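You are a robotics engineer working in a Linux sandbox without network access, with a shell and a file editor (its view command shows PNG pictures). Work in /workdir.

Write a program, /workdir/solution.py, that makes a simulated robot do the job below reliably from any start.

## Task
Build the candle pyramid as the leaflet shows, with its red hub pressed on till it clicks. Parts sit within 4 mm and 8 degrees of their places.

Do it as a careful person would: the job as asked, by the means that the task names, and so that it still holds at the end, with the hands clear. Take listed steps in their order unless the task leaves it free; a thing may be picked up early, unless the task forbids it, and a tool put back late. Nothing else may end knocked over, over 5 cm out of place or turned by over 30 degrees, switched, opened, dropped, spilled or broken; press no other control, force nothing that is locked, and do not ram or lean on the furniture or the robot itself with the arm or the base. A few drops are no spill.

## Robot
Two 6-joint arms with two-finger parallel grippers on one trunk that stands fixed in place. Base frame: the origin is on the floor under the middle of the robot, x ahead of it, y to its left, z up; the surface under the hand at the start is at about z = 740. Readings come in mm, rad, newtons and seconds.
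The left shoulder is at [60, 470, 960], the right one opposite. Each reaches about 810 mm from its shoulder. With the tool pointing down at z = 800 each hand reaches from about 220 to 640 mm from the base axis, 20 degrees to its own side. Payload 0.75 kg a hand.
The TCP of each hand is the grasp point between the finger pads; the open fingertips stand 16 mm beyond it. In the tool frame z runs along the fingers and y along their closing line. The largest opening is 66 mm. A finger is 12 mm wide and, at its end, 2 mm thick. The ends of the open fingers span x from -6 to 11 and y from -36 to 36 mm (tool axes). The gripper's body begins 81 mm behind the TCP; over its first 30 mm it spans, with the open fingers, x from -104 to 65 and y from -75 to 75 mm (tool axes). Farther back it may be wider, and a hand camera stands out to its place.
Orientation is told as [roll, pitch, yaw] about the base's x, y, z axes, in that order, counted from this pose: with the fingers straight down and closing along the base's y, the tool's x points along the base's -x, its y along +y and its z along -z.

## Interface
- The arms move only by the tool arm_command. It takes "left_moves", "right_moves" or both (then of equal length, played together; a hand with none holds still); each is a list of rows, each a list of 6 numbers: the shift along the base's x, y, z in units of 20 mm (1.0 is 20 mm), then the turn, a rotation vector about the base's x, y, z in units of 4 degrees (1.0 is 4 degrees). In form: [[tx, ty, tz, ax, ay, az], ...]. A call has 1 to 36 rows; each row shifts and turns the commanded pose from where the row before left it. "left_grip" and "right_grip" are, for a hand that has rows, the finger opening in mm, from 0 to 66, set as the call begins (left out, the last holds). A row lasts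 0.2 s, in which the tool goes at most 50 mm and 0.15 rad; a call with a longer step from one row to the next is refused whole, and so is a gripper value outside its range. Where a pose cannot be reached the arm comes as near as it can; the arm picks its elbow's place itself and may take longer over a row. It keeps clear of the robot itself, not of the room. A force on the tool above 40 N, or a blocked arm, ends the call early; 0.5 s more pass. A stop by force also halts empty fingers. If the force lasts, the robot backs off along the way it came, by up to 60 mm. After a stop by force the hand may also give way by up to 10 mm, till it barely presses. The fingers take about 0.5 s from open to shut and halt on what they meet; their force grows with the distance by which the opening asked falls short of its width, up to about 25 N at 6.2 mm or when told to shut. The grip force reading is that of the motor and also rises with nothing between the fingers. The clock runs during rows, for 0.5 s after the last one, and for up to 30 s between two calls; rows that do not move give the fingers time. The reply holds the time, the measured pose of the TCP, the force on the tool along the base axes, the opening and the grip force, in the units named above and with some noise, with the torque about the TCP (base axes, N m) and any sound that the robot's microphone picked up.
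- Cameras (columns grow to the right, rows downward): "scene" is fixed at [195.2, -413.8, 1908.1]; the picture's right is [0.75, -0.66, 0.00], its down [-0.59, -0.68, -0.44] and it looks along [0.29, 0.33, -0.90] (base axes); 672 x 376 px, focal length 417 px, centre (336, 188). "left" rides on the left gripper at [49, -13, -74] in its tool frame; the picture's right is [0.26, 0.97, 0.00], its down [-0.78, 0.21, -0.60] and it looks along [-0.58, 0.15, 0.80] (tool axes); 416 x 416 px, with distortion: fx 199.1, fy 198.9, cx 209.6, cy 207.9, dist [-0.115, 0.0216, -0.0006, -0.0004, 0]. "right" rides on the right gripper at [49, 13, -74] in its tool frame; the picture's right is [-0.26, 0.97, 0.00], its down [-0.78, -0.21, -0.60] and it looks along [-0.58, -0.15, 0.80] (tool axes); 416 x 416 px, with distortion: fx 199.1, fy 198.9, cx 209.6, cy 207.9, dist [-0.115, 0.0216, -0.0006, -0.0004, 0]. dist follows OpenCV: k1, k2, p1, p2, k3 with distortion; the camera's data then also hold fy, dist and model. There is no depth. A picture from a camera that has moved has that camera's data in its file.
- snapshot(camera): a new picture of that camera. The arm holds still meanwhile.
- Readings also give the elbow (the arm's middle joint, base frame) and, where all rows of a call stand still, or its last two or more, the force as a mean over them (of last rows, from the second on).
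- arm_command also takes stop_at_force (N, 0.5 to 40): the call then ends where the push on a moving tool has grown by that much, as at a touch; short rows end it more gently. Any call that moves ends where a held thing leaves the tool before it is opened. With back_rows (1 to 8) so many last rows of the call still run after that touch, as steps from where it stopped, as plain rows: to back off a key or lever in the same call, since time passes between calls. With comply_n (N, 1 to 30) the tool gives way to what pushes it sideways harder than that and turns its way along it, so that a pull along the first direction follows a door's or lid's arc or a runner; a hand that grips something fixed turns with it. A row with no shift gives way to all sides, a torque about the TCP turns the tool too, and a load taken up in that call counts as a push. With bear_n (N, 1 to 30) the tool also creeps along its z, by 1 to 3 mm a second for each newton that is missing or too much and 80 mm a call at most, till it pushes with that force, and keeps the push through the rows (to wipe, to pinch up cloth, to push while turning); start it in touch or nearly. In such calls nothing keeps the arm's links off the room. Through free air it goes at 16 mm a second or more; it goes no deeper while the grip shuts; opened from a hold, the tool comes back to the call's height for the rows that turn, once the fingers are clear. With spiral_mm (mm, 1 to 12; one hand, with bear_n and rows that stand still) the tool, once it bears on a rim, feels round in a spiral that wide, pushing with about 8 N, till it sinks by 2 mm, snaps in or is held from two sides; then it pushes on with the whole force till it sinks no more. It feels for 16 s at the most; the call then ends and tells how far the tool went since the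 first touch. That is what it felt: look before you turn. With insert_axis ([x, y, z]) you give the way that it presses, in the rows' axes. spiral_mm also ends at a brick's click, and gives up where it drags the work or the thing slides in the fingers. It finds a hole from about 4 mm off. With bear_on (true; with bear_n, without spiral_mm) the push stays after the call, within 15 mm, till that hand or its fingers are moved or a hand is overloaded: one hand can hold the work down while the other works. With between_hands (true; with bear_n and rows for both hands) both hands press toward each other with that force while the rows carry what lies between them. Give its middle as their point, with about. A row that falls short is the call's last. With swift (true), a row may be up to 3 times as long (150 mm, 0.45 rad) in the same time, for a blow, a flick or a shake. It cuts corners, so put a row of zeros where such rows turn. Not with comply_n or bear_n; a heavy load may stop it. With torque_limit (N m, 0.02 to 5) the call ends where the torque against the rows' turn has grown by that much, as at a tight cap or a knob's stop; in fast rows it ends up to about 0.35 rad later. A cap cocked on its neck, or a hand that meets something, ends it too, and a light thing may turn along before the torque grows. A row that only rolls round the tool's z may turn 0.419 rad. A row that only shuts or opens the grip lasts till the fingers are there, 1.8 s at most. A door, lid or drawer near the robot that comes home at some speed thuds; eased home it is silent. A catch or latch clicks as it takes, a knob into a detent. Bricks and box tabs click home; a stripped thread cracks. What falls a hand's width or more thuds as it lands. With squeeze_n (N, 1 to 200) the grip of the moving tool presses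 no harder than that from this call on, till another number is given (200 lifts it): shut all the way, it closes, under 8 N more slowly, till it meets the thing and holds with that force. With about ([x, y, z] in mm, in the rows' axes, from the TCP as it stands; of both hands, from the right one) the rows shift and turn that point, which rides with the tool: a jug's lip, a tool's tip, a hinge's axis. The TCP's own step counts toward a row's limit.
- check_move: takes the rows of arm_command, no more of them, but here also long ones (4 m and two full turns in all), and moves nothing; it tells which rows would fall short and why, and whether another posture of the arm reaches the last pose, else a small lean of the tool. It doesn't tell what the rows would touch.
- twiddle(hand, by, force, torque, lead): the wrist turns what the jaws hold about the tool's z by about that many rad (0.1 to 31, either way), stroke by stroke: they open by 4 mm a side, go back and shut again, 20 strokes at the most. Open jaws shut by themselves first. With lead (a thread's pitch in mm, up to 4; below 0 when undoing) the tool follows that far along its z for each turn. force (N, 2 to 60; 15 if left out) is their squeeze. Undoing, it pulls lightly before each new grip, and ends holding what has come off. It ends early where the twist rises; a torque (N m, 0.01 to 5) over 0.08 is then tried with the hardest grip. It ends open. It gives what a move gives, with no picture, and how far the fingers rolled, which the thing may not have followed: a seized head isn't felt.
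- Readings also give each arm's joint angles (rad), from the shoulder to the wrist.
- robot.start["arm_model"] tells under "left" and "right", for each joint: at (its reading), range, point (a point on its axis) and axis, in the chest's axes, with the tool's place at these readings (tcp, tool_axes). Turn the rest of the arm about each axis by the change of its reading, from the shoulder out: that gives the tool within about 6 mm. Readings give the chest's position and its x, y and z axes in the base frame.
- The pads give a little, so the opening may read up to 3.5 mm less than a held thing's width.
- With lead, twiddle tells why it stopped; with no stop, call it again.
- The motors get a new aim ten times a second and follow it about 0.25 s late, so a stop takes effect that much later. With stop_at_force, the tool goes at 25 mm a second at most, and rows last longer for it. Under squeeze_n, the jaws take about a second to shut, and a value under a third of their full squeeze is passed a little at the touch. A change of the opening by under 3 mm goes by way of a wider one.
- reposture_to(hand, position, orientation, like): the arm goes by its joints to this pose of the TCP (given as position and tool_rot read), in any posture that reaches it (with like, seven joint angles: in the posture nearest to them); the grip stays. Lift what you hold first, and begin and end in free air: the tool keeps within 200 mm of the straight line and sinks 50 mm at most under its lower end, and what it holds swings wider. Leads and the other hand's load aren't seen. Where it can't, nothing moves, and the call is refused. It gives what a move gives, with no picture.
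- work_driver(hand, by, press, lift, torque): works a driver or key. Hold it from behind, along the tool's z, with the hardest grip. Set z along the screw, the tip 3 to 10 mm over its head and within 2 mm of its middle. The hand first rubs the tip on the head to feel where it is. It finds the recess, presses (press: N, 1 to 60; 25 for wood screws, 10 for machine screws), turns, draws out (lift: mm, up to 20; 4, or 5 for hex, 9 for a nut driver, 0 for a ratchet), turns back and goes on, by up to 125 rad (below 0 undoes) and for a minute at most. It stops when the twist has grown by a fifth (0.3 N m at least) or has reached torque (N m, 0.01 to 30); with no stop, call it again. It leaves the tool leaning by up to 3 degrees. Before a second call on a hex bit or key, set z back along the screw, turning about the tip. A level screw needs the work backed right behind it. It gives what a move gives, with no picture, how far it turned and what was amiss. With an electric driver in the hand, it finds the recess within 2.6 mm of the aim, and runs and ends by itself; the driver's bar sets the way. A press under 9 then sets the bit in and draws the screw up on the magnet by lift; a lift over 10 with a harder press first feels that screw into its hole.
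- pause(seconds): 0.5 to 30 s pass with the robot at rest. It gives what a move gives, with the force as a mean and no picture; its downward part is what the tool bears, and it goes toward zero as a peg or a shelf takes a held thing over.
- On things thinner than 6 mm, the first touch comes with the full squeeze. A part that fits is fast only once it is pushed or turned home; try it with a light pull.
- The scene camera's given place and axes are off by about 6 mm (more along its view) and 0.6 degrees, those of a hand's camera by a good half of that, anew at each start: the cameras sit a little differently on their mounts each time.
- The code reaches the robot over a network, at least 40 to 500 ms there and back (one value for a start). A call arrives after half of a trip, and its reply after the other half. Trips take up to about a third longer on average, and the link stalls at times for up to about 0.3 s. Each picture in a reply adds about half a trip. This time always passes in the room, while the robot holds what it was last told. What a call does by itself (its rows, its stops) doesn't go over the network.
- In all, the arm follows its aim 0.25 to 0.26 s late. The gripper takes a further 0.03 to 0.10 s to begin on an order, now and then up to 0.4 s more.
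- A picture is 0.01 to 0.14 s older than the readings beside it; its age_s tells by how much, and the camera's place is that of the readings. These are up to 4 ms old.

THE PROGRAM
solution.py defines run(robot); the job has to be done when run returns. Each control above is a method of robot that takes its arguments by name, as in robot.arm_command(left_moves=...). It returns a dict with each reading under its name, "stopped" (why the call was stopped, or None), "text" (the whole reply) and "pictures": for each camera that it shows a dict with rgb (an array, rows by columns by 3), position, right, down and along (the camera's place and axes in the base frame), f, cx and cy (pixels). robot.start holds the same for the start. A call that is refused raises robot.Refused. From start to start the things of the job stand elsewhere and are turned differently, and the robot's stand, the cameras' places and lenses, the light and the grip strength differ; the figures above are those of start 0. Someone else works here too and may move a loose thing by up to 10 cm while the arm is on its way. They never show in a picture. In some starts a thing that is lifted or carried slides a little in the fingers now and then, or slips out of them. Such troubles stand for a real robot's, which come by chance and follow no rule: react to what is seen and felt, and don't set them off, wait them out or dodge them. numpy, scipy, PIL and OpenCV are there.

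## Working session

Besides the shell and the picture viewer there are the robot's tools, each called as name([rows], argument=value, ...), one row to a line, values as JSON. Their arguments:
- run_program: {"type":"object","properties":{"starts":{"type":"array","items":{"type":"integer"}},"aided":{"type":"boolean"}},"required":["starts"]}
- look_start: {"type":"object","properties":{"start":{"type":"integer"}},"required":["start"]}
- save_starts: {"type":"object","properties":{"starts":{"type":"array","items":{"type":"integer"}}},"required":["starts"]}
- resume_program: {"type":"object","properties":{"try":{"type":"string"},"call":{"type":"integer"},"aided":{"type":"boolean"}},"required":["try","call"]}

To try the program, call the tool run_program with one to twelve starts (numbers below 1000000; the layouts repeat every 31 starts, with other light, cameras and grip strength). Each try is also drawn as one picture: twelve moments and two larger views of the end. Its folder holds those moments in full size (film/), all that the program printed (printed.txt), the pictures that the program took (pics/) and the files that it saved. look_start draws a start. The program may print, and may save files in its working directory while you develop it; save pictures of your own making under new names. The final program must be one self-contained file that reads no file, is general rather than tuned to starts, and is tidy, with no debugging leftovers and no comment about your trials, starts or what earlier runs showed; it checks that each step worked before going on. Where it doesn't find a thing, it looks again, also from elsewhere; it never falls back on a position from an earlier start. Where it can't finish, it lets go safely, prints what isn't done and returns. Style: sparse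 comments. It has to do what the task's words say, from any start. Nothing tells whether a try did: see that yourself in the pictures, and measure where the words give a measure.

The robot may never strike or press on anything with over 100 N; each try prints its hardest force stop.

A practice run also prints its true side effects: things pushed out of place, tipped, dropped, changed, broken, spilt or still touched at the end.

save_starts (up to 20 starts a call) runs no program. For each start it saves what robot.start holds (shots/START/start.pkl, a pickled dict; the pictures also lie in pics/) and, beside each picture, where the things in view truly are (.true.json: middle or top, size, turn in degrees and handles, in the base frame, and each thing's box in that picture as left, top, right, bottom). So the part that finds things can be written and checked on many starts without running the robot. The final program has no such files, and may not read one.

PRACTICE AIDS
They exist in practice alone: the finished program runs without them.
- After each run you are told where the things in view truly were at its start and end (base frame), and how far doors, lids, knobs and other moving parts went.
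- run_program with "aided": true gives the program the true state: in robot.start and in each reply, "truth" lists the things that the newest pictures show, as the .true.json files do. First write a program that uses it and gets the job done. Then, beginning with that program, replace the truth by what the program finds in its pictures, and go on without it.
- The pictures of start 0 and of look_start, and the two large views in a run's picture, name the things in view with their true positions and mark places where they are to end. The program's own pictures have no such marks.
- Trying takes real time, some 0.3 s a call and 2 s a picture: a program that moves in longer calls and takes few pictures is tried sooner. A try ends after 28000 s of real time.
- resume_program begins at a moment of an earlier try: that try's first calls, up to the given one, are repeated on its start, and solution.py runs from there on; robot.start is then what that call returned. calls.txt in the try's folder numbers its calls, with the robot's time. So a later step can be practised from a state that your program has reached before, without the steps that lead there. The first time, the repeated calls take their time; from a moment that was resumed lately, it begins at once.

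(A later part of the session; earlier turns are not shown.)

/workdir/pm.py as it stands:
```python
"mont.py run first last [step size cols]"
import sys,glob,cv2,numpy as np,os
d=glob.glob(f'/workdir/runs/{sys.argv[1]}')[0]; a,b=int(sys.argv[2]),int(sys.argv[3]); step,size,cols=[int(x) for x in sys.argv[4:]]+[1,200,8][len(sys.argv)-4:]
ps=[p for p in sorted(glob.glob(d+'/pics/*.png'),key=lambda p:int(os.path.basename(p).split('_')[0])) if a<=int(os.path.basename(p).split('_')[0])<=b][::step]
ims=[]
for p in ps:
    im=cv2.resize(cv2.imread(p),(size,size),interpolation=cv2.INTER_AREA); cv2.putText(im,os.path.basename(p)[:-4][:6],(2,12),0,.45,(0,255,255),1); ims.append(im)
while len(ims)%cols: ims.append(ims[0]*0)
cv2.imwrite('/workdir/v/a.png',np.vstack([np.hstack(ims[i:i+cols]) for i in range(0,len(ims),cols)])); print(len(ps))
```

View /workdir/v/b.png

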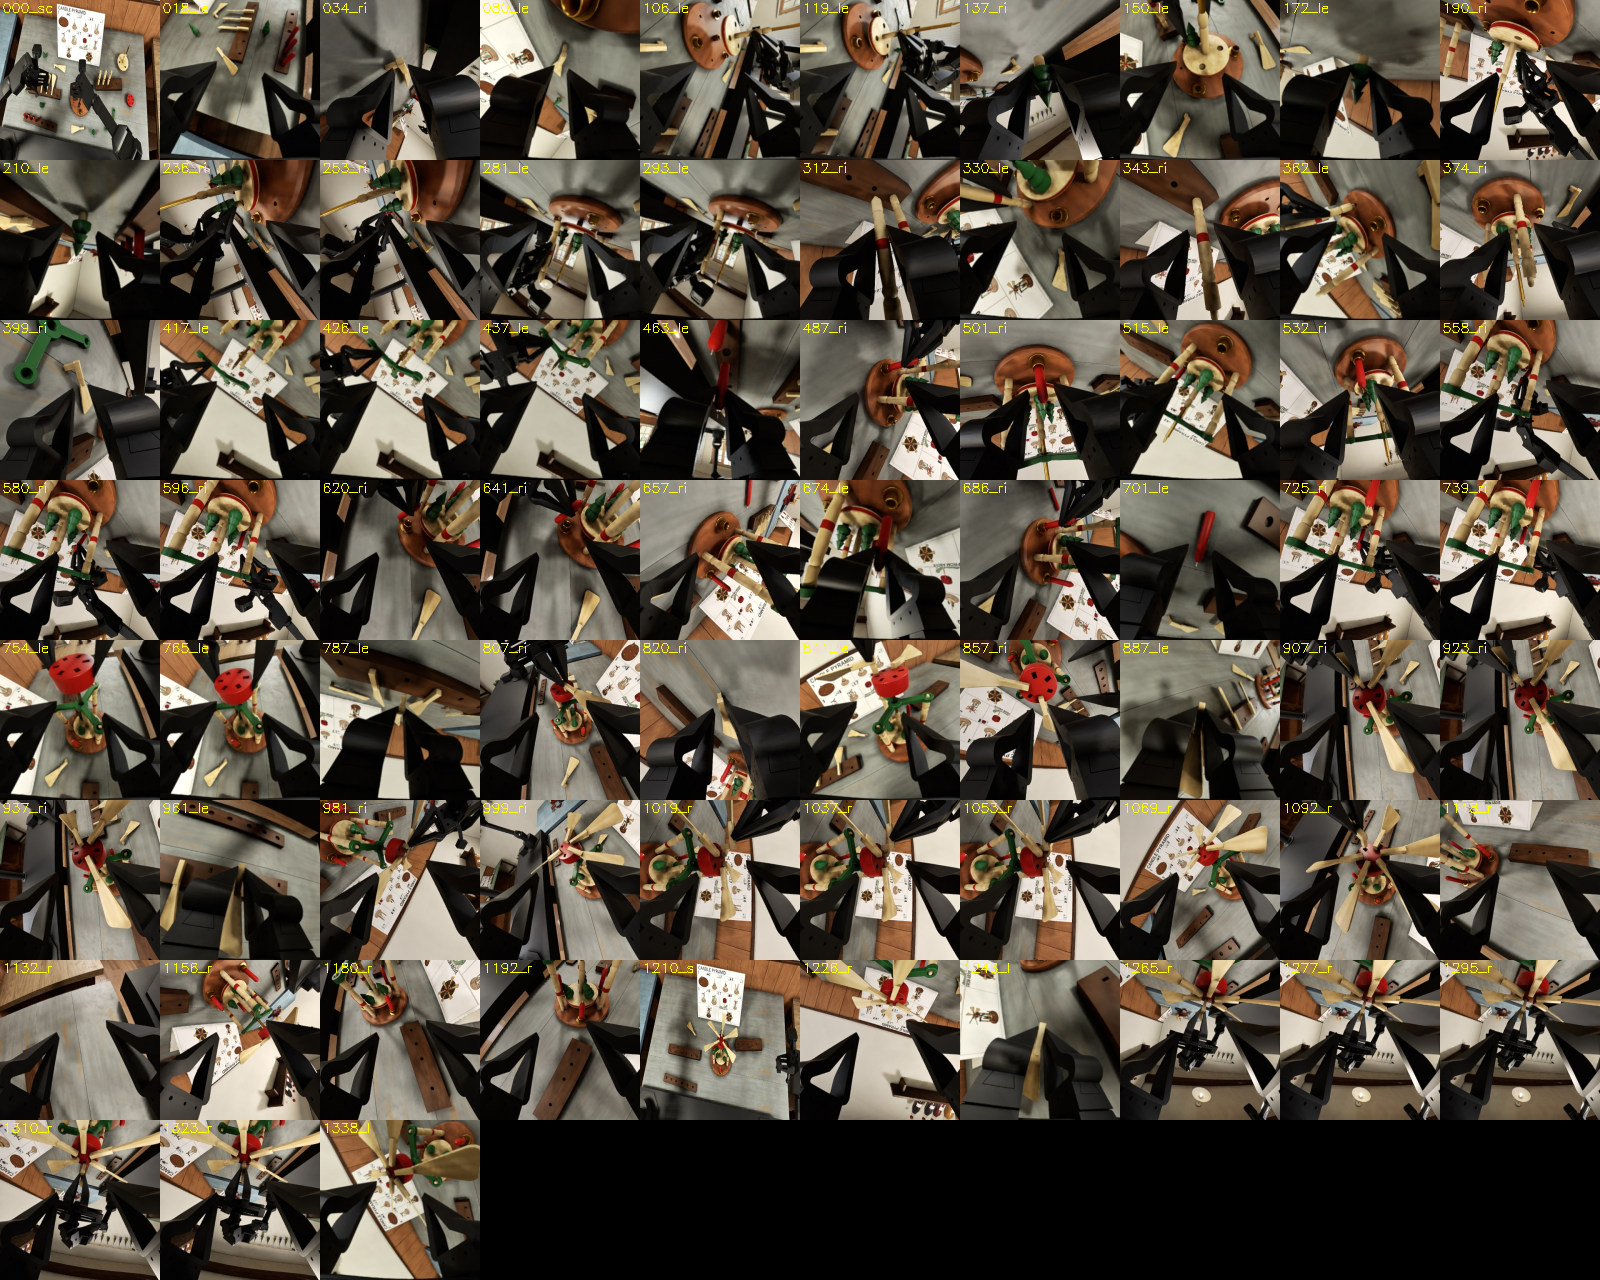

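```bash
cd /workdir && cat src/j_handle.py
```

```text
# ---------------------------------------------------------------- handling

def texture(pic, points):
    """The fine contrast that a picture shows on a grid of points, and which of them it sees."""
    rays = (points - pic.pose.p).reshape(-1, 3)
    seen = cast(pic.hiders, pic.pose.p, rays / norm(rays, axis=1, keepdims=True))[0] > norm(rays, axis=1)
    seen = cv2.erode(np.float32(seen.reshape(points.shape[:2]) & pic.inside(pic.project(points))), np.ones((3, 3)))
    light = pic.lookup(np.log(pic.rgb[..., 0] + 12), points) * seen
    fine, coarse = (cv2.GaussianBlur(light, (0, 0), s) / (cv2.GaussianBlur(seen, (0, 0), s) + 1e-3) for s in (1.2, 5))
    return (fine - coarse) * seen, seen


def rack_rise(before, after, rack, place):
    """How much better two pictures agree if the rack around a place rose with the hand than if it stayed."""
    def overlap(a, b):
        return cv2.matchTemplate(np.pad(a, 4), b, cv2.TM_CCORR)

    def likeness(at):
        now, shown = texture(after, at)
        return (overlap(was, now) / np.sqrt((overlap(was ** 2, shown) + 1) * (overlap(seen, now ** 2) + 1))).max()

    (x, y, z), middle = rack.shape.corners.max(0) + (6, 6, 0), rack.pose.local(place.p)[0]
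    along, across = np.arange(max(-x, middle - 110), min(x, middle + 110), 1.5), np.arange(-y, y, 1.5)
    points = rack.pose(np.concatenate(np.meshgrid(along, across, [z]), -1))
    was, seen = texture(before, points)
    return likeness((after.pose * before.pose.inv())(points)) - likeness(points)


def astray(body, pics):
    """Whether the pictures show that a body is not where it is thought to be."""
    fits = [pic.fits[body] for pic in pics if body in pic.fits]
    return any(fit.bad for fit in fits) and not any(fit.good for fit in fits)


class Handler(Planner):
    def sits_badly(self, body):
        """Whether a part stands high or leans; one that is down in its hole cannot be off to the side."""
        if body.kind not in TILT_LIMITS or self.covered(body) or body.reseatings > 2:
            return False
        off = norm(body.seat.local(body.local.p) * (0.25, 0.25, 1))
        return off > 3.5 or body.local.tilt() > TILT_LIMITS[body.kind] * DEG

    def confirm(self, arm, body):
        """Looks at a body and makes sure that it is still about where it was."""
        pic = self.look(arm.name, [body])
        fit = pic.fits.get(body)
        if body.lost or fit and fit.count > 25 and fit.support < 0.4 and not body.seat:
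            if body is not self.other(arm).held:
                self.lose(body)
                self.discover(pic, [body.kind])
            raise Trouble(f"the {body.kind} is not where it was")
        return pic

    def approach(self, arm, body, grip, tolerance):
        """Brings the open fingers around a body."""
        start, opening = arm.solve(body.pose * grip * backed(BACK_OFF)), PARTS[body.kind].opening
        if body is self.other(arm).held:
            self.follow(arm, self.route(arm, start), opening)
        else:
            self.travel(arm, start, opening)
        if not body.seat:
            body.loosen(variances((2, 2, 0.3), (0.3, 0.3, 2)))
        for distance in (14, 0):
            self.confirm(arm, body)
            self.reach(arm, body.pose * grip * backed(distance), tolerance + distance / 10)

    def clasp(self, arm, body, grip):
        """Closes the fingers on a body; gives the last picture before that."""
        self.approach(arm, body, grip, 0.8)
        pic = self.confirm(arm, body)
        self.log("at grip", arm.pose.twist_to(body.pose * grip))  #DEV
        if norm(arm.pose.p - (body.pose * grip).p) > 1.3:
            self.reach(arm, body.pose * grip, 1)
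        self.grip(arm, 0, squeeze_n=6)
        self.grip(arm, 0, squeeze_n=200)
        self.log("closed", arm.width, arm.pose.twist_to(body.pose * grip))  #DEV
        return pic

    def hold(self, arm, body, grip):
        """Notes that a body is in the hand, lined up by the pads."""
        local = arm.pose.inv() * body.pose
        across = np.round(grip.R[:, 1] * 0.75) if body.kind == "vane" else grip.R[:, 1]
        centred = Pose(R=turn_onto(local.R @ across, EY) @ local.R)
        contact = grip(PAD)
        body.put(arm, centred.shifted(local(contact) * (1, 0, 1) - centred(contact)), variances(0, 0))
        body.seat, body.trust, body.slid = None, 0.8, False
        arm.held, arm.held_width = body, arm.width
        self.unsettle(arm, 1.0, 2.0)

    def rack_of(self, body):
        """The rack in which a part stands, if any."""
        racks = [rack for rack in self.of_kind("rack") if rack.shape is RACKS.get(body.kind, False)
                 and (np.abs(rack.pose.local(body.pose.p)) < rack.shape.corners.max(0) + 15).all()]
        return racks[0] if racks and not body.parent and body.pose.tilt() < 10 * DEG else None

    def draw_out(self, arm, place, rack):
        """Lifts the held part out of its hole; leaning a little toward a rack's middle, it does not bind in it."""
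        lean = rack.pose.R @ np.clip(rack.pose.local(place.p) * (-0.1, -0.1, 0), -1.5, 1.5) * DEG if rack else 0
        righted = Pose(place.p, turn_onto(place.R[:, 2], unit(EZ + lean)) @ place.R)
        first, last = (15, PARTS["yoke"].rise) if arm.held.kind == "yoke" else (3, 40)
        self.slide(arm, self.aim(arm, righted, first), 1.5, free=False, settle=0)
        self.slide(arm, self.aim(arm, righted, last), 5, free=False)

    def pick(self, arm, body, grip):
        part = PARTS[body.kind]
        self.tag = "pick " + body.kind  #DEV
        before = self.clasp(arm, body, grip)
        place, rack, caught = body.pose, self.rack_of(body), -4.5 < arm.width - part.thickness < 6.5
        pegged = body.parent or rack or body.kind in RACKS and place.tilt() < 8 * DEG
        either_face = body.kind == "vane" and not pegged and abs(place.R[2, 2]) > 0.6
        overturned = either_face and (not caught or (arm.width < TAB_WIDTH) != (place.R[2, 2] < 0))
        if overturned:
            body.put(None, place * OVERTURNED, variances(3, 3))
            grip = OVERTURNED.inv() * grip
            self.log("overturned")  #DEV
        if not caught:
            self.let_go(arm, part.opening)
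            if not overturned or self.setbacks % 2:
                self.lose(body)
            raise Trouble(f"the {body.kind} is not in the grip")
        self.hold(arm, body, grip)
        self.unsettle(arm, 3.0 * overturned, 3.0 * overturned)
        if pegged:
            self.draw_out(arm, place, rack)
        else:
            self.slide(arm, arm.pose.shifted(EZ * 38), 5, free=False)
        was = body.local  #DEV
        after = self.look(arm.name, [body])
        self.log("lifted", arm.width, was.twist_to(body.local), *["rise", float(rack_rise(before, after, rack, place))] if rack else ())  #DEV
        if rack and rack_rise(before, after, rack, place) > 0.1:
            self.reach(arm, self.aim(arm, place, 19), 0.8, body.local.p, 3)
            self.lower(arm, self.aim(arm, place, 0), 1.5, 1.0)
            self.relax(arm)
            body.put(None, place, variances((4, 4, 1), (2, 2, 4)))
            arm.held = None
            self.let_go(arm, part.opening)
            raise Trouble(f"the {body.kind} sticks in its rack")

    def hand_over(self, giver):
        """Lets the other hand take the held part from the opposite side."""
        body, taker, part = giver.held, self.other(giver), PARTS[giver.held.kind]
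        self.tag = "hand over"  #DEV
        best = self.handing(giver)
        if not best:
            raise Trouble("no place to change hands")
        _, pose, grip = best
        self.log("meeting", best[0], pose.p.round(), pose.tilt() / DEG, grip(PAD).round())  #DEV
        self.park(taker)
        self.travel(giver, giver.solve(pose * body.local.inv()))
        self.unsettle(giver, 1.5, 2)
        self.clasp(taker, body, grip)
        if abs(taker.width - part.thickness) > 2.5:
            self.let_go(taker, part.opening)
            raise Trouble(f"the {body.kind} is not in the grip")
        self.hold(taker, body, grip)
        giver.held = None
        self.let_go(giver, part.opening)
        self.park(giver)
        self.look(taker.name, [body])

    def unsettle(self, arm, mm, degrees):
        """Allows for the held part having slid or swung between the fingers."""
        to_origin = lever(arm.held.local.p - PAD + 5 * EZ)
        arm.held.loosen(to_origin @ variances(mm * vec(1, 0.3, 1), degrees * vec(0.6, 1, 0.6)) @ to_origin.T)

    def let_go(self, arm, opening):
        self.grip(arm, opening, squeeze_n=200)
        self.slide(arm, arm.pose * backed(BACK_OFF), 8, free=False)

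    def aim(self, arm, goal, height):
        """The tool's pose that holds its part this high over a goal."""
        part, body = PARTS[arm.held.kind], arm.held
        now = goal.inv() * body.pose
        turn = heading((turn_onto(now.R[:, 2], EZ) @ now.R)[:, 0])
        turn -= wrap(turn, part.period) if part.period else 0
        return (goal * turned(turn) * body.local.inv()).shifted(EZ * height)

    def hover(self, arm, goal, rise):
        """Carries the held part to above a goal."""
        cost, poses = self.settings(arm, arm.held, goal, rise)
        if not np.isfinite(cost[0]):
            raise Trouble("the place is out of reach")
        self.travel(arm, arm.solve((poses[0] * arm.held.local.inv()).shifted(EZ * rise)))
        self.unsettle(arm, 1.5, 2)

    def put_down(self, arm, places):
        """Sets the held part on the table, at the best of these (cost, pose)."""
        body = arm.held
        self.tag = "down " + body.kind  #DEV
        best = cheapest((cost + effort, place, pose) for cost, place in places
                        for effort, pose in [self.release(arm, place)])
        if not best:
            raise Trouble("no place on the table")
        _, place, pose = best
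        self.log("put down", body.kind, best[0], place.p.round(), place.tilt() / DEG)  #DEV
        self.hover(arm, pose, 30)
        self.look(arm.name)
        self.reach(arm, self.aim(arm, pose, 6), 1.5, body.local.p, 5)
        self.lower(arm, self.aim(arm, pose, -4), 1.5)
        self.relax(arm)
        sinking = turn_onto(body.pose.R[:, 2], place.R[:, 2])
        body.put(None, Pose((*body.pose.p[:2], place.p[2]), sinking @ body.pose.R), variances((4, 4, 1), (2, 2, 4)))
        arm.held = None
        self.let_go(arm, PARTS[body.kind].opening)
        self.confirm(arm, body)

    def shove(self, arm, body, start, stroke):
        """Sweeps the shut fingertips over the table."""
        self.tag = "shove"  #DEV
        body.failures += 1
        on_body = body.pose.inv() * start
        self.travel(arm, arm.solve(start.shifted(35 * EZ)), opening=0)
        self.confirm(arm, body)
        self.reach(arm, (body.pose * on_body).shifted(12 * EZ), 3)
        self.confirm(arm, body)
        low = (body.pose * on_body).shifted(-4 * EZ)
        self.lower(arm, low, 3)
        self.log("down", arm.force, arm.pose.p - low.p)  #DEV
        self.lower(arm, low.shifted(stroke), 3)
        self.log("shoved", arm.force, stroke, arm.pose.p - low.p)  #DEV
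        self.slide(arm, arm.pose.shifted(40 * EZ - 8 * unit(stroke)), 8, free=False)
        body.local = body.local.shifted(stroke - 16 * unit(stroke))
        self.lose(body)

    def inspect(self, arm):
        """Looks with both hands at the held part and at what it goes onto."""
        near = dict(tree=["turntable"], yoke=["turntable", "pillar"], hub=["turntable", "yoke"],
                    vane=["turntable", "yoke", "hub", "vane"])
        bodies = [self.base, arm.held] + [body for body in self.of_kind(*near.get(arm.held.kind, ())) if body.seat]
        rotor = self.rotor.local
        pics = [self.look(name, bodies) for name in (arm.name, OTHER[arm.name])]
        if astray(self.host(arm.held.kind), pics):
            self.lose(self.base)
            raise Trouble("the pyramid is not where it was")
        if astray(arm.held, pics):
            arm.held.slid = True
            raise Trouble(f"the {arm.held.kind} slid in the fingers")
        if self.seated("vane") and norm(rotor.twist_to(self.rotor.local)[3:]) > 25 * DEG:
            raise Trouble("the wheel has turned")
        if arm.held.kind == "yoke" and any(map(self.sits_badly, self.seated("pillar"))):
            raise Trouble("a pillar leans")

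    def push(self, arm, seat, goal, wobble):
        """Lowers the held part toward a pose of the tool; gives the height over its seat that it is then seen at."""
        host = self.host(arm.held.kind)
        step = max(0.5 if wobble else 1.5, norm(goal.p - arm.pose.p) / 30)
        self.lower(arm, goal, step, wobble, 5 if arm.held is self.hub else 1)
        self.unsettle(arm, 1.0, 2.5 if wobble and arm.held.kind == "vane" else 1.5)
        self.base.loosen(variances((0.2, 0.2, 0), (0, 0, 0.1)))
        if host is not self.base or arm.held.kind == "yoke":
            self.sway(0.5, 3)
        self.inspect(arm)
        self.report(arm, host, seat, "pushed")  #DEV
        return (host.pose * seat).local(arm.held.pose.p)[2]

    def press_home(self, arm, seat, height):
        """Pushes a part that has entered its seat to the bottom, the hub until it clicks; tells if it got there."""
        kind = arm.held.kind
        for k, beyond in enumerate((5, 10, 16, 24, 34) if kind == "hub" else (3, 8, 15)):
            if self.clicked() if kind == "hub" else height < 1.3:
                return True
            place = self.host(kind).pose * seat
            goal = self.aim(arm, self.upright(place) if kind in ("hub", "vane") else place, -beyond)
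            height = self.push(arm, seat, goal, 1.0 * (k > 0))
        return (self.clicked() or height < 1.8) if kind == "hub" else height < 2.8

    def clicked(self):
        return "snap" in self.heard or "click" in self.heard

    def thread_yoke(self, arm, seat):
        """Lowers the yoke over the tip of the shaft, which may lean."""
        for height in (215, 213, 196):
            goal = self.aim(arm, self.base.pose * seat, 0)
            goal = goal.shifted(self.rotor.pose((0, 0, height)) - (goal * arm.held.local).p)
            self.reach(arm, goal, 1, arm.held.local.p, 5, vec(1, 1, 0.3))
            self.inspect(arm)
            self.report(arm, self.base, seat, "thread")  #DEV
        self.reach(arm, self.aim(arm, self.base.pose * seat, PARTS["yoke"].entry + 9), 2, arm.held.local.p, 3)

    def oversee(self, arm, seat):
        """Has the other hand watch the held part and its seat from the side."""
        body = arm.held
        reach, distance = (100, 220) if body.kind == "yoke" else (30, 150)
        target = (self.host(body.kind).pose * seat)((0, 0, PARTS[body.kind].rise - HOVER))
        skin = body.pose(body.shape.skin)
        near = np.exp(-norm(skin - target, axis=1) / reach)
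        rim = target + 9 * level(QUARTERS) + 3 * EZ
        points = [*self.random.choice(skin, 8, p=near / near.sum()), *rim]
        self.watch(self.other(arm), target, points, distance, target - arm.camera.pose.p)

    def insert(self, arm, seat):
        body = arm.held
        part, host = PARTS[body.kind], self.host(body.kind)
        self.tag = "set " + body.kind  #DEV
        self.hover(arm, host.pose * seat, part.rise)
        self.oversee(arm, seat)
        self.inspect(arm)
        self.report(arm, host, seat, "far")  #DEV
        if body.kind == "yoke":
            self.thread_yoke(arm, seat)
        self.reach(arm, self.aim(arm, host.pose * seat, part.entry + 6), 2, body.local.p, 5)
        self.heard, stuck = "", 0
        for attempt in range(12):
            self.inspect(arm)
            self.report(arm, host, seat, "over")  #DEV
            stray = self.random.normal(0, 0.7 * (attempt > 3), 3) * (1, 1, 0)
            place = (host.pose * seat).shifted(stray)
            self.reach(arm, self.aim(arm, place, part.entry + 3), 0.6, body.local.p, 5, vec(1, 1, 0.3))
            height = self.push(arm, seat, self.aim(arm, place, part.entry - 7), 1.5 * (attempt > 0))
            entered = height < part.entry - 2.5 or self.clicked()
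            if entered and self.press_home(arm, seat, height):
                break
            now = (host.pose * seat).local(body.pose.p)[2]
            # Fingers that hold a part too low keep it from going home; it is let go and checked.
            stuck += entered and body.kind in ("tree", "candle", "vane") and now < 0.4 * part.entry
            if stuck > 1:
                break
            self.slide(arm, arm.pose.shifted(EZ * (5 + max(part.entry - now, 0))), 5, free=False)
            self.unsettle(arm, 0.7, 1)
            if attempt % 4 == 3:
                self.unrest += 0.6
                self.unsettle(arm, 2, 4)
                self.oversee(arm, seat)
        else:
            raise Trouble(f"the {body.kind} does not go in")
        self.relax(arm)
        body.put(host, host.pose.inv() * body.pose, variances(1.5, 2))
        body.seat, body.trust, arm.held = seat, 0.4, None
        self.let_go(arm, part.opening)
        self.tag = "done " + body.kind  #DEV
        self.turns = 0
        if body.kind in (*ROTOR, "yoke"):
            self.sway(1, 4)
        for name in HANDS:
            self.look(name)
        self.log("sits", body.kind, "after", attempt + 1, seat.local(body.local.p), body.local.tilt() / DEG, body.trust)  #DEV

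    def twist(self, arm, grip, angle):
        """Turns the rotor with a light grip on its column."""
        self.approach(arm, self.rotor, grip, 1.5)
        self.grip(arm, 0, squeeze_n=5)
        angles = np.linspace(0, angle, int(abs(angle) / DEG / 3) + 3)[1:]
        self.play(arm, arm.solve(self.base.pose * turned(angles) * self.rotor.local * grip), free=False, settle=3)
        self.relax(arm)
        self.let_go(arm, PARTS["turntable"].opening)

    def nudge(self, arm, tools):
        """Dips the shut fingers between two vanes and takes them along an arc."""
        self.travel(arm, arm.solve(tools[0] * backed(60)), opening=0)
        self.look(arm.name)
        eased = tools[6].shifted(10 * unit(tools[5].p - tools[6].p))
        path = [arm.q]
        for tool in (tools[0] * backed(60), *tools, eased, eased * backed(60)):
            path += list(joint_line(path[-1], arm.solve(tool), 9))
        if not self.play(arm, np.array(path[1:]), free=False):
            raise Trouble("the arm was stopped")

    def turn_rotor(self, angle):
        self.tag = "turn"  #DEV
        by_vane = bool(self.seated("vane"))
        planner, most = (self.nudging, 125 * DEG) if by_vane else (self.twisting, 80 * DEG)
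        self.turns += 1
        for step in np.clip(angle, -most, most) * vec(1, 0.75, 0.5, 0.3):
            best = cheapest(planner(arm, step) for arm in self.arms.values() if not arm.held)
            if best:
                break
        else:
            raise Trouble("the rotor is out of reach")
        self.turns -= step != angle
        _, arm, way = best
        before = self.rotor.local  #DEV
        self.park(self.other(arm))
        if by_vane:
            self.nudge(arm, way)
        else:
            self.twist(arm, way, step)
        self.rotor.local = turned(step) * self.rotor.local
        self.sway(1, 5)
        if by_vane:
            top = self.hub.pose((0, 0, 40))
            self.watch(arm, top, top + 95 * level(np.arange(12) * np.pi / 6), 200)
        self.look(arm.name)
        self.log("turned", arm.name, step / DEG, before.twist_to(self.rotor.local))  #DEV

    def straighten(self):
        """Takes hold of a seated vane and brings the leaning rotor back over the middle, where it stays."""
        self.tag = "straighten"  #DEV
        taking = self.taking(self.seated("vane"))
        if not taking:
            return self.turn_rotor(30 * DEG)
        _, arm, body, grip = taking
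        body.failures += 1
        self.approach(arm, body, grip, 1.2)
        self.grip(arm, 0, squeeze_n=6)
        self.reach(arm, arm.pose.shifted((self.upright(body.pose).p - body.pose.p) * (1, 1, 0)), 1.2, step=1.5)
        self.sway(1.5, 4, rotvec(turn_onto(self.rotor.local.R[:, 2], EZ))[:2])
        self.let_go(arm, PARTS["vane"].opening)
        self.look(arm.name)
```

```bash
cd /workdir && cat src/c_parts.py src/g_world.py
```

```text
# ---------------------------------------------------------------- the parts (mm, z up as they stand)

PIXEL_ORIGIN = -0.5


def ring(radius, first, count=3):
    return [radius * level(first * DEG + 2 * np.pi * k / count)[:2] for k in range(count)]


PILLAR_HOLES, CUPS = ring(70, 90), ring(79.5, 30)
BASE = Shape(
    Lathe([(0, 0, WOOD), (97, 0), (100, 3), (100, 14.5), (96, 20), (0, 20)]),
    Lathe([(8.8, 20, BRASS), (8.8, 40), (5.4, 40, DARK), (0, 40)]),
    *[spot(4, 20, xy) for xy in PILLAR_HOLES],
    *[Lathe([(15.3, 20, BRASS), (16, 22), (9.3, 22), (9.3, 36.5), (7.5, 36.5, DARK), (0, 36.5)], xy) for xy in CUPS])
PILLAR = Shape(Lathe([(0, 0, CREAM), (2.4, 0), (3.9, 3), (3.9, 12), (8, 12), (8, 31), (7.1, 35), (7.1, 80),
                      (7.9, 81, RED), (7.9, 93, CREAM), (7.1, 94), (7.1, 139), (8, 143), (8, 162), (3.9, 162),
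                      (3.9, 171), (2.4, 174), (0, 174)]))
YOKE = Shape(
    Lathe([(0, 0, GREEN), (15.6, 0), (15.6, 10), (6.8, 10, DARK), (0, 10)]),
    *[Lathe([(0, 0, GREEN), (11.8, 0), (11.8, 10), (5.9, 10, DARK), (0, 10)], xy) for xy in PILLAR_HOLES],
    *[box((12, 62), (-6.8, 6.8), (0.5, 9.4), GREEN, Pose(R=rot_z(heading(xy)))) for xy in PILLAR_HOLES])
TREE_HOLES = ring(34, 0)
TURNTABLE = Shape(
    Lathe([(0, 0, BRASS), (3, 0), (3.8, 1), (3.8, 24), (0, 24)]),
    Lathe([(0, 24, CREAM), (52, 24), (52, 27, RED), (52, 33.7, CREAM), (52, 37), (0, 37)]),
    Lathe([(0, 37, CREAM), (7, 37), (7, 101.5), (6, 104), (7.3, 116), (4.7, 124.4), (0, 124.4)]),
    Lathe([(0, 124.4, BRASS), (3.7, 124.4), (3.7, 196), (2.3, 196), (2.3, 205), (1, 208), (0, 208)]),
    *[spot(7.2, 37, xy) for xy in TREE_HOLES])
TREE = Shape(Lathe([(0, 0, CREAM), (5.8, 0), (6.8, 1), (6.8, 16, GREEN), (14, 16), (14, 23.6), (6.5, 34), (11, 34),
                    (4, 47.5), (8, 47.5), (0.6, 64), (0, 64)]))
CANDLE = Shape(Lathe([(0, 0, RED), (6.1, 0), (7, 1.3), (7, 68), (2.9, 75), (0, 75)]))
SLOTS = [Pose(R=rot_z(k * np.pi / 3)) * Pose((21.1, 0, 28)) for k in range(6)]
HUB = Shape(Lathe([(0, 0, RED), (29, 0), (32, 2.2), (32, 26.8), (31.3, 28), (0, 28)]),
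            *[box((-4.55, 4.55), (-3.05, 3.05), (-0.1, 0.05), DARK, slot) for slot in SLOTS])
BLADE = [(x, side * y, z) for x, y in ((33.3, 5.8), (102.6, 21.2), (107.1, 19.6), (110.3, 15.3))
         for side in (-1, 1) for z in (-1.25, 1.25)]
VANE = Shape(
    box((-5.7, 38.5), (-4.3, 4.3), (0, 9.2), CREAM), box((-4.4, 4.4), (-2.95, 2.95), (-16.4, 0), CREAM),
    Convex(Pose((0, 0, 4.8), rot_x(35 * DEG))(BLADE), CREAM))
# A lying vane looks much the same on its other face, with its tab up.
OVERTURNED = Pose((110, 0, 4.7), rot_x(35 * DEG) @ rot_y(-4 * DEG) @ rot_x(145 * DEG)) * Pose((-110, 0, -4.7))
RACKS = {kind: Shape(box((-x / 2, x / 2), (-y / 2, y / 2), (0, z), RACK))
         for kind, x, y, z in (("pillar", 252, 64, 26), ("candle", 296, 44, 16), ("vane", 300, 53, 24))}
ROW_MIDDLES = dict(pillar=-55.3, candle=-80.0)
LEAFLET = Shape(box((0, 3), (-210, 210), (0, 297), PALE, Pose(R=rot_y(30 * DEG))))


PAD = vec(3.3, 0, 16)


@functools.lru_cache(16)
def fingers(width):
    blade = vec((-1.5, 0, 16), (8.05, 0, 16), (-1.5, 2.55, 16), (8.05, 2.55, 16),
                (-21.9, 5.7, -40), (19.5, 5.7, -40), (-21.9, 26.7, -40), (19.5, 26.7, -40))
    return Shape(*[Convex((blade + EY * width / 2) * (1, side, 1), BLACK) for side in (-1, 1)])


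@functools.lru_cache(16)
def hand_body(width):
    root = vec((-22.5, 5, -39), (21, 5, -39), (-22.5, 27, -39), (21, 28, -39),
               (-30, 6, -56), (29, 6, -52), (-30, 30, -56), (29, 31, -52),
               (-28, 6, -74), (24, 6, -74), (-28, 29, -74), (24, 29, -74))
    return Shape(*[Convex((root + EY * width / 2) * (1, side, 1), BLACK) for side in (-1, 1)],
                 box((-30, 22), (-77, 77), (-97, -72), BLACK), box((-36, 22), (-30, 30), (-230, -97), BLACK),
                 box((-114, -36), (-25, 25), (-136, -97), BLACK))


@functools.lru_cache(16)
def hand_balls(width):
    """The gripper as balls (x, y, z, radius), with a margin that grows away from the fingertips."""
    balls = [(52, y, -79, 19) for y in (-13, 13)]
    balls += [(32, 0, -86, 14), (-52, 0, -124, 18), (-10, 0, -115, 38), (-10, 0, -152, 42)]
    balls += [(x, y, -84, 19) for x in (-17, 8) for y in np.linspace(-64, 64, 7)]
    balls += [(x, y, -116, 24) for x in (-97, -76) for y in (-11, 11)]
    for back in (1.8, 7, 14, 24, 36, 51, 68):
        r = min(1.4 + 0.18 * back, 14)
        balls += [(x, side * (width / 2 + min(0.1 * back, 6) + r), 16 - back, r) for side in (-1, 1)
                  for x in np.linspace(-1.5 - 0.365 * back + 0.8 * r, 8.05 + 0.25 * back - 0.8 * r, 3)]
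    return np.array(balls)


CAMERA_BODY = Shape(box((26, 70), (-34, 34), (-104, -62), BLACK))
UPPER_LINK = Shape(box((-45, 45), (-45, 45), (0, 345), BLACK))
LOWER_LINK = Shape(box((-42, 42), (-42, 42), (-100, 300), BLACK))
STAND_EDGE = 183, 843
STAND = Shape(box((-400, STAND_EDGE[0]), (-640, 640), (TABLE_Z, STAND_EDGE[1]), ANY),
              *[Lathe([(0, 836, ANY), (105, 836), (75, 900), (60, 1010), (0, 1010)], (60, y)) for y in (-470, 470)])


# ---------------------------------------------------------------- seeing

TIPPINGS = dict(tree=vec(14, 27), pillar=vec(6.5))


class Body(Node):
    """A thing on the table, in a hand or on the pyramid.  Once lost it stays an obstacle until it is found again."""

    def __init__(self, known, kind):
        super().__init__(known, Pose(), variances(1, 1))
        self.kind, self.shape, self.seat, self.slid = kind, None, None, False
        self.trust, self.failures, self.reseatings = -0.1, 0, 0

    @property
    def lost(self):
        return self.trust < 0 or isinstance(self.parent, Body) and self.parent.lost

    @property
    def sure(self):
        return self.trust > 0.25 or self.parent is not None


class Eyes:
    """Keeps the filter in step with the robot's readings and pictures."""

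    def __init__(self, robot):
        self.robot, self.known = robot, Filter()
        self.arms = {name: Arm(self.known, name, robot.start) for name in HANDS}
        told = Picture("scene", robot.start["pictures"]["scene"]).told
        turn = in_axes(told.R)
        self.cameras = {name: arm.camera for name, arm in self.arms.items()}
        self.cameras["scene"] = Node(self.known, told, turn @ variances((6, 6, 12), 0.6) @ turn.T)
        self.whites = {name: [] for name in self.cameras}
        self.bodies = [Body(self.known, kind) for kind, count in COUNTS.items() for _ in range(count)]
        self.base, self.hub, self.rotor = self.of_kind("base", "hub", "turntable")
        self.thorough = False

    def of_kind(self, *kinds):
        return [body for body in self.bodies if body.kind in kinds]

    def seated(self, *kinds):
        return [body for body in self.of_kind(*kinds) if body.seat]

    def loose(self, *kinds):
        return [body for body in self.of_kind(*kinds) if not body.seat and not body.lost]

    def covered(self, body):
        """Whether a later part keeps this one in its seat."""
        return bool(self.seated(dict(pillar="yoke", yoke="hub").get(body.kind)))

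    def sway(self, degrees, turn, lean=(0, 0)):
        """Allows for the rotor having turned, and having leaned over together with the yoke and the pillars."""
        slopes = np.zeros((len(self.known.cov), 2))
        for body in self.seated("turntable", "pillar", "yoke") if self.seated("yoke") else [self.rotor]:
            shift, tilt = (-skew(150 * EZ), 0 * np.eye(3)) if body.kind == "yoke" else (0 * np.eye(3), np.eye(3))
            slopes[body.index] = np.vstack([shift, tilt])[:, :2]
            body.correct(slopes[body.index] @ lean)
            body.loosen(variances((0.3, 0.3, 0.1), 0.3) * degrees ** 2)
        self.known.cov += slopes @ slopes.T * (degrees * DEG) ** 2
        self.rotor.loosen(variances(0, (0, 0, turn)))

    def upright(self, pose):
        """Where something on the rotor would be if the rotor did not lean."""
        rotor = self.rotor.local
        plumb = Pose((0, 0, rotor.p[2]), turn_onto(rotor.R[:, 2], EZ) @ rotor.R)
        return self.base.pose * plumb * self.rotor.pose.inv() * pose

    def wheel_turn(self, pic):
        """The turn of the rotor that best lays the seated vanes on the cream that nothing else explains."""
        vanes, angles = self.seated("vane"), np.arange(-120, 121, 2) * DEG
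        blades = np.vstack([vane.seat([(x, 0, 4.8) for x in (50, 65, 80, 95)]) for vane in vanes])
        points = (self.hub.pose * turned(angles))(blades)
        rays = points.reshape(-1, 3) - pic.pose.p
        depth, _, material = cast(self.scene(pic.name, without=vanes), pic.pose.p, rays / norm(rays, axis=1)[:, None])
        telling = (depth > norm(rays, axis=1)) & (material != CREAM) & (material != PALE)
        score = (pic.lookup(pic.chance(CREAM) - np.float32(0.35), points) * telling.reshape(len(angles), -1)).sum(1) / 2
        return angles[(np.convolve(score, np.ones(5) / 5, "same") - 0.7 * np.abs(angles)).argmax()]

    def miscounted(self, pic):
        """If a vane shows in a slot that should be free, turns the rotor by the sixths that explain most."""
        def seen(bodies):
            return sum(max(self.fit(pic, body, variances(1.2, 2)).evidence, -0.05) for body in bodies)

        spread = self.known.spread(self.cameras[pic.name], self.hub) + variances(1.2, 2)
        slots = [self.hub.pose * seat for seat in self.free_seats("vane")]
        slots = [slot for slot in slots if all(norm(slot.p - vane.pose.p) > 20 for vane in self.loose("vane"))]
        if not any(Fit(pic, [(VANE, slot), *self.scene(pic.name)], 0, spread).evidence > 0.1 for slot in slots):
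            return False
        riders, tries, scores = self.seated("tree", "vane"), self.rotor.local * turned(np.arange(6) * np.pi / 3), []
        for self.rotor.local in tries:
            scores.append(seen(riders) + 0.15 * (not scores))
        self.rotor.local = tries[np.argmax(scores)]
        self.log("sixths", np.round(scores, 2).tolist())  #DEV
        for body in riders if np.argmax(scores) else ():
            body.put(body.parent, body.seat, variances(1, 1.5))
            body.trust = 0.4
        return np.argmax(scores) > 0

    def scene(self, viewer, first=None, without=()):
        """The solids that a camera may see, led by one node's."""
        nodes = [body for body in self.bodies if not body.lost and body not in without] + list(self.arms.values())
        nodes = [first] * bool(first) + [node for node in nodes if node is not first]
        return ([(node.shape, node.pose) for node in nodes] + [(STAND, Pose())]
                + [solid for arm in self.arms.values() for solid in arm.solids(viewer)])

    def develop(self, name, data):
        pic = Picture(name, data)
        pic.pose = self.cameras[name].pose
        white = pic.table_colour()
        if white is not None:
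            self.whites[name].append(white)
        if self.whites[name]:
            pic.white = np.median(self.whites[name], 0)
        pic.fits = {}
        return pic

    def fit(self, pic, node, slack):
        return Fit(pic, self.scene(pic.name, node), 0, self.known.spread(self.cameras[pic.name], node) + slack)

    def explanations(self, pic, body):
        """Ways in which a body may have moved, each as (the node that moved, poses to try for it, their slack)."""
        if isinstance(body.parent, Arm):
            slides = [0, -4, 4, -9, 9, -15, 15] + list(range(-23, -70, -8)) * body.slid
            tries = [body.local * Pose((0, 0, slide)) for slide in slides]
            tries += [Pose(PAD, rot_y(angle * DEG)) * Pose(-PAD) * body.local for angle in (-8, 8, -18, 18, -30, 30)]
            yield body, tries, variances(1.5, 3)
        elif not body.seat:
            yield body, [body.local], variances((6, 6, 2), (3, 3, 6))
        elif body.kind in ROTOR:
            guesses = vec(6, -6, 13, -13, 21, -21, 30, -30, 40, -40) * DEG
            angles = vec(0, self.wheel_turn(pic)) if self.seated("vane") else guesses
            slack = variances((4, 4, 0.8) if body.pose.p[2] > TABLE_Z + 150 else 0.8, (1, 1, 3))
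            yield self.rotor, self.rotor.local * turned(angles), slack
        if body.seat and body.kind in TIPPINGS and not self.covered(body):
            azimuth, tilt = combinations(np.arange(8) * np.pi / 4, TIPPINGS[body.kind] * DEG)
            tipped = Pose(np.outer(tilt, 8 * EZ), rot_z(azimuth) @ rot_y(tilt) @ rot_z(-azimuth))
            yield body, [body.seat, *body.seat * tipped], variances(1.5, TIPPINGS[body.kind][0] / 3)

    def retrace(self, pic, body, fit, gain):
        """Tries whether a body that fits poorly has slid in the fingers, been nudged, turned or tipped."""
        first, bar, best = fit, max(fit.support + gain, 0.62), None
        for mover, tries, slack in self.explanations(pic, body):
            before = mover.local
            bar += 0.08 * bool(best)
            for mover.local in tries:
                other = self.fit(pic, body, slack)
                if other.support > bar and other.count > max(0.7 * first.count, 30):
                    fit, bar, best = other, other.support + 0.02, (mover, mover.local, slack)
            mover.local = before
        if best:
            self.log("retraced", body.kind, best[0].kind, best[0].local.twist_to(best[1]), first.count, first.support, bar)  #DEV
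            mover, mover.local, slack = best
            if mover is self.rotor and body.seat:
                self.sway(1.5, 6)
            else:
                mover.loosen(slack)
        return fit

    def measure(self, pic, node, slack=variances(0.7, 0.7), at_work=False):
        """Fits a body or a hand's fingers to the picture and, if the outline is borne out, learns from it."""
        camera = self.cameras[pic.name]
        fit = self.fit(pic, node, slack)
        if at_work and fit.count > 35:
            limit, gain = (0.68, 0.1) if node.seat and node.kind in ("turntable", "hub") else (0.48, 0.2)
            if fit.support < limit:
                fit = self.retrace(pic, node, fit, gain)
        pic.fits[node], fit.good, fit.bad = fit, fit.support > 0.52, fit.count > 25 and fit.support < 0.33
        if fit.good:
            spread = self.known.spread(camera, node)
            gap = node.pose.twist_to(fit.pose)
            softened = np.eye(6) + fit.weight @ (spread + variances(0.3, 0.2))
            fit.surprise = gap @ np.linalg.solve(softened, fit.weight @ gap)
            if fit.surprise > 25 and node in self.seated("tree") and not self.hub.seat:
                node.loosen(variances((0.7, 0.7, 3), 3))
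                self.rotor.loosen(variances(0, (1, 1, 8)))
            elif fit.surprise > 25 and isinstance(node, Body):
                node.loosen(variances(3, 3))
            self.known.update(camera, node, fit)
            pic.pose = camera.pose
        return fit

    def study(self, pic, bodies=None):
        """Measures the bodies in view, the large ones first, and notes those that are not where they were."""
        if pic.name in self.arms and len(self.whites[pic.name]) < 6:
            self.measure(pic, self.arms[pic.name], variances(0.2, 0.05))
        ranked = []
        for body in self.bodies if bodies is None else bodies:
            if body.shape:
                local = pic.pose.local(body.pose(body.shape.centre))
                size = pic.f[0] * body.shape.radius / norm(local)
                if local[2] + body.shape.radius > 0.5 * norm(local) and size > 14:
                    ranked.append((body.lost, body.kind in ("leaflet", "rack"), -size, len(ranked), body))
        for *_, body in sorted(ranked):
            if COUNTS[body.kind] > 1 and np.trace(self.known.spread(self.cameras[pic.name], body)[:2, :2]) > 16 ** 2:
                continue
            at_work = body.kind in (*ROTOR, *TIPPINGS) if body.seat else bodies is not None or body is self.base
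            fit = self.measure(pic, body, at_work=at_work)
            if not body.parent and (pic.name in self.arms or not 0.25 < fit.support < 0.62):
                body.trust = np.clip(body.trust + fit.evidence, -0.1, 0.8)
        if self.seated("vane") and self.hub in pic.fits and self.miscounted(pic):
            return
        for body in self.seated(*STEPS):
            if body in pic.fits and body.parent in pic.fits and pic.fits[body.parent].good:
                body.trust = np.clip(body.trust + 0.3 * pic.fits[body].good - 0.3 * pic.fits[body].bad, -0.1, 0.8)

    def lose(self, body):
        """Notes that a body is no longer where it was, but probably near."""
        if body.parent:
            body.put(None, Pose((*body.pose.p[:2], TABLE_Z), body.pose.R), variances(1, 1))
        body.trust, body.seat, self.thorough = -0.1, None, True
        self.log("lost", body.kind, body.pose.p.round())  #DEV

    def host(self, kind):
        return self.of_kind(PARTS[kind].host)[0]

    def free_seats(self, kind):
        return [seat for seat in PARTS[kind].seats if all(body.seat is not seat for body in self.bodies)]

    def check_seats(self, pic):
        """Looks whether a lost part has dropped into a seat."""
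        for body in self.of_kind(*STEPS):
            host, before = self.host(body.kind), body.local
            if body.shape and body.lost and not body.parent and (host.seat or host is self.base):
                for body.seat in self.free_seats(body.kind):
                    body.put(host, body.seat, variances(1.5, 2))
                    if self.measure(pic, body, at_work=body.kind in TIPPINGS).evidence > 0.08:
                        body.trust = 0.4
                        break
                else:
                    body.put(None, before, variances(1, 1))
                    body.seat = None

    def discover(self, pic, kinds=COUNTS):
        """Looks all over a picture for bodies that are lost, or that fit better than those not yet sure."""
        camera, drawn = self.cameras[pic.name], None
        self.check_seats(pic)
        for kind in kinds:
            unsure = [body for body in self.of_kind(kind) if not body.sure]
            if not unsure:
                continue
            poor = [body for body in unsure
                    if body in pic.fits and pic.fits[body].count > 20 and pic.fits[body].support < 0.75]
            taken = [rack.shape for rack in self.of_kind("rack") if rack.sure]
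            rests = [rest for rest in RESTS
                     if rest.kind == kind and rest.shape not in taken and (self.thorough or not rest.rare)]
            slopes, seen_from = camera.slopes(), pic.pose
            scene = self.scene(pic.name, without=poor)
            if drawn != poor:
                owners, drawn = pic.owners(scene), poor
            for fit in detect(pic, scene, owners, rests, len(unsure), slopes @ self.known.cov @ slopes.T):
                pose = camera.pose * seen_from.inv() * fit.pose
                centre = pose(fit.rest.shape.centre)
                gaps = {body: norm(body.pose(body.shape.centre) - centre) if body.shape else 150 for body in unsure}
                body = min(unsure, key=lambda body: body.trust + gaps[body] / 1e4 - 2 * (gaps[body] < 25))
                if fit.evidence > body.trust or body in poor and fit.support > pic.fits[body].support + 0.1:
                    unsure.remove(body)
                    drawn = None
                    if body is self.base:
                        pose = min((pose * Pose(R=rot_z(k * 120 * DEG)) for k in range(3)),
                                   key=lambda pose: norm(pose.R - body.pose.R))
                    level_pose = Pose((*pose.p[:2], fit.start.p[2]), turn_onto(pose.R @ fit.start.R[2], EZ) @ pose.R)
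                    body.put(None, level_pose, fit.cov + variances((60, 60, 0), (0, 0, 20)))
                    body.shape, body.trust = fit.rest.shape, fit.evidence
                    fit.pose, fit.good = pose, True
                    self.known.update(camera, body, fit)
                    pic.pose, pic.fits[body] = camera.pose, fit
```

```bash
cd /workdir && python pm.py 040_start461 1062 1232 1 230 8 && cp v/a.png v/b.png; sed -n 985,1160p runs/040_start461/calls.txt | awk '{printf "%s:%s:%s ", $1,$2,substr($4,1,1)}'
```

```text
52
985:1490.9:a 986:1491.9:a 987:1492.9:a 988:1494.0:a 989:1498.8:a 990:1498.9:s 991:1499.3:s 992:1502.1:a 993:1502.2:s 994:1502.5:s 995:1503.5:a 996:1504.5:a 997:1506.5:a 998:1506.7:s 999:1507.1:s 1000:1512.3:a 1001:1518.0:a 1002:1518.1:s 1003:1526.2:a 1004:1533.7:a 1005:1536.1:a 1006:1539.2:a 1007:1539.3:s 1008:1544.4:a 1009:1544.5:s 1010:1546.0:a 1011:1547.0:a 1012:1548.0:a 1013:1549.1:a 1014:1550.1:a 1015:1551.1:a 1016:1551.2:s 1017:1552.3:a 1018:1553.4:a 1019:1553.5:s 1020:1555.2:a 1021:1556.0:a 1022:1558.4:a 1023:1558.5:s 1024:1564.7:a 1025:1572.7:a 1026:1578.7:a 1027:1582.8:a 1028:1583.0:s 1029:1583.3:s 1030:1585.1:a 1031:1586.2:a 1032:1587.2:a 1033:1588.2:a 1034:1589.2:a 1035:1590.3:a 1036:1591.3:a 1037:1591.4:s 1038:1592.4:s 1039:1593.5:a 1040:1595.8:a 1041:1596.6:a 1042:1597.4:a 1043:1599.4:a 1044:1607.2:a 1045:1611.1:a 1046:1615.3:a 1047:1615.4:s 1048:1621.9:a 1049:1622.0:s 1050:1630.2:a 1051:1635.6:a 1052:1635.7:s 1053:1644.1:a 1054:1649.1:a 1055:1649.2:s 1056:1657.9:a 1057:1664.6:a 1058:1664.7:s 1059:1672.8:a 1060:1677.1:a 1061:1677.2:s 1062:1682.0:a 1063:1682.1:s 1064:1686.6:a 1065:1686.7:s 1066:1691.3:a 1067:1691.4:s 1068:1697.9:a 1069:1698.0:s 1070:1706.0:a 1071:1709.8:a 1072:1710.0:s 1073:1718.3:a 1074:1721.2:a 1075:1721.3:s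 1076:1725.7:a 1077:1725.8:s 1078:1734.0:a 1079:1736.6:a 1080:1744.6:a 1081:1748.5:a 1082:1748.6:s 1083:1749.0:s 1084:1750.0:a 1085:1750.8:a 1086:1751.7:a 1087:1753.7:a 1088:1761.5:a 1089:1764.5:a 1090:1769.2:a 1091:1772.8:a 1092:1773.0:s 1093:1778.1:a 1094:1778.2:s 1095:1783.1:a 1096:1783.3:s 1097:1791.2:a 1098:1797.6:a 1099:1797.7:s 1100:1799.6:a 1101:1800.6:a 1102:1801.7:a 1103:1802.9:a 1104:1803.9:a 1105:1806.2:a 1106:1807.0:a 1107:1808.0:a 1108:1810.0:a 1109:1810.1:s 1110:1811.9:a 1111:1812.8:a 1112:1816.8:a 1113:1817.0:s 1114:1822.9:a 1115:1823.0:s 1116:1824.8:a 1117:1824.9:s 1118:1828.0:a 1119:1828.1:s 1120:1833.2:a 1121:1833.3:s 1122:1836.2:a 1123:1836.3:s 1124:1840.0:a 1125:1840.1:s 1126:1844.1:a 1127:1844.2:s 1128:1846.2:a 1129:1846.3:s 1130:1854.5:a 1131:1856.7:a 1132:1856.8:s 1133:1865.0:a 1134:1866.2:a 1135:1866.3:s 1136:1871.0:a 1137:1871.1:s 1138:1876.9:a 1139:1877.1:s 1140:1878.0:a 1141:1878.8:a 1142:1886.6:a 1143:1888.0:a 1144:1892.5:a 1145:1892.6:s 1146:1898.4:a 1147:1898.5:s 1148:1906.9:a 1149:1911.9:a 1150:1912.0:s 1151:1915.4:a 1152:1915.5:s 1153:1923.6:a 1154:1926.8:a 1155:1927.0:s 1156:1930.4:a 1157:1930.5:s 1158:1938.6:a 1159:1941.4:a 1160:1946.5:a 
```

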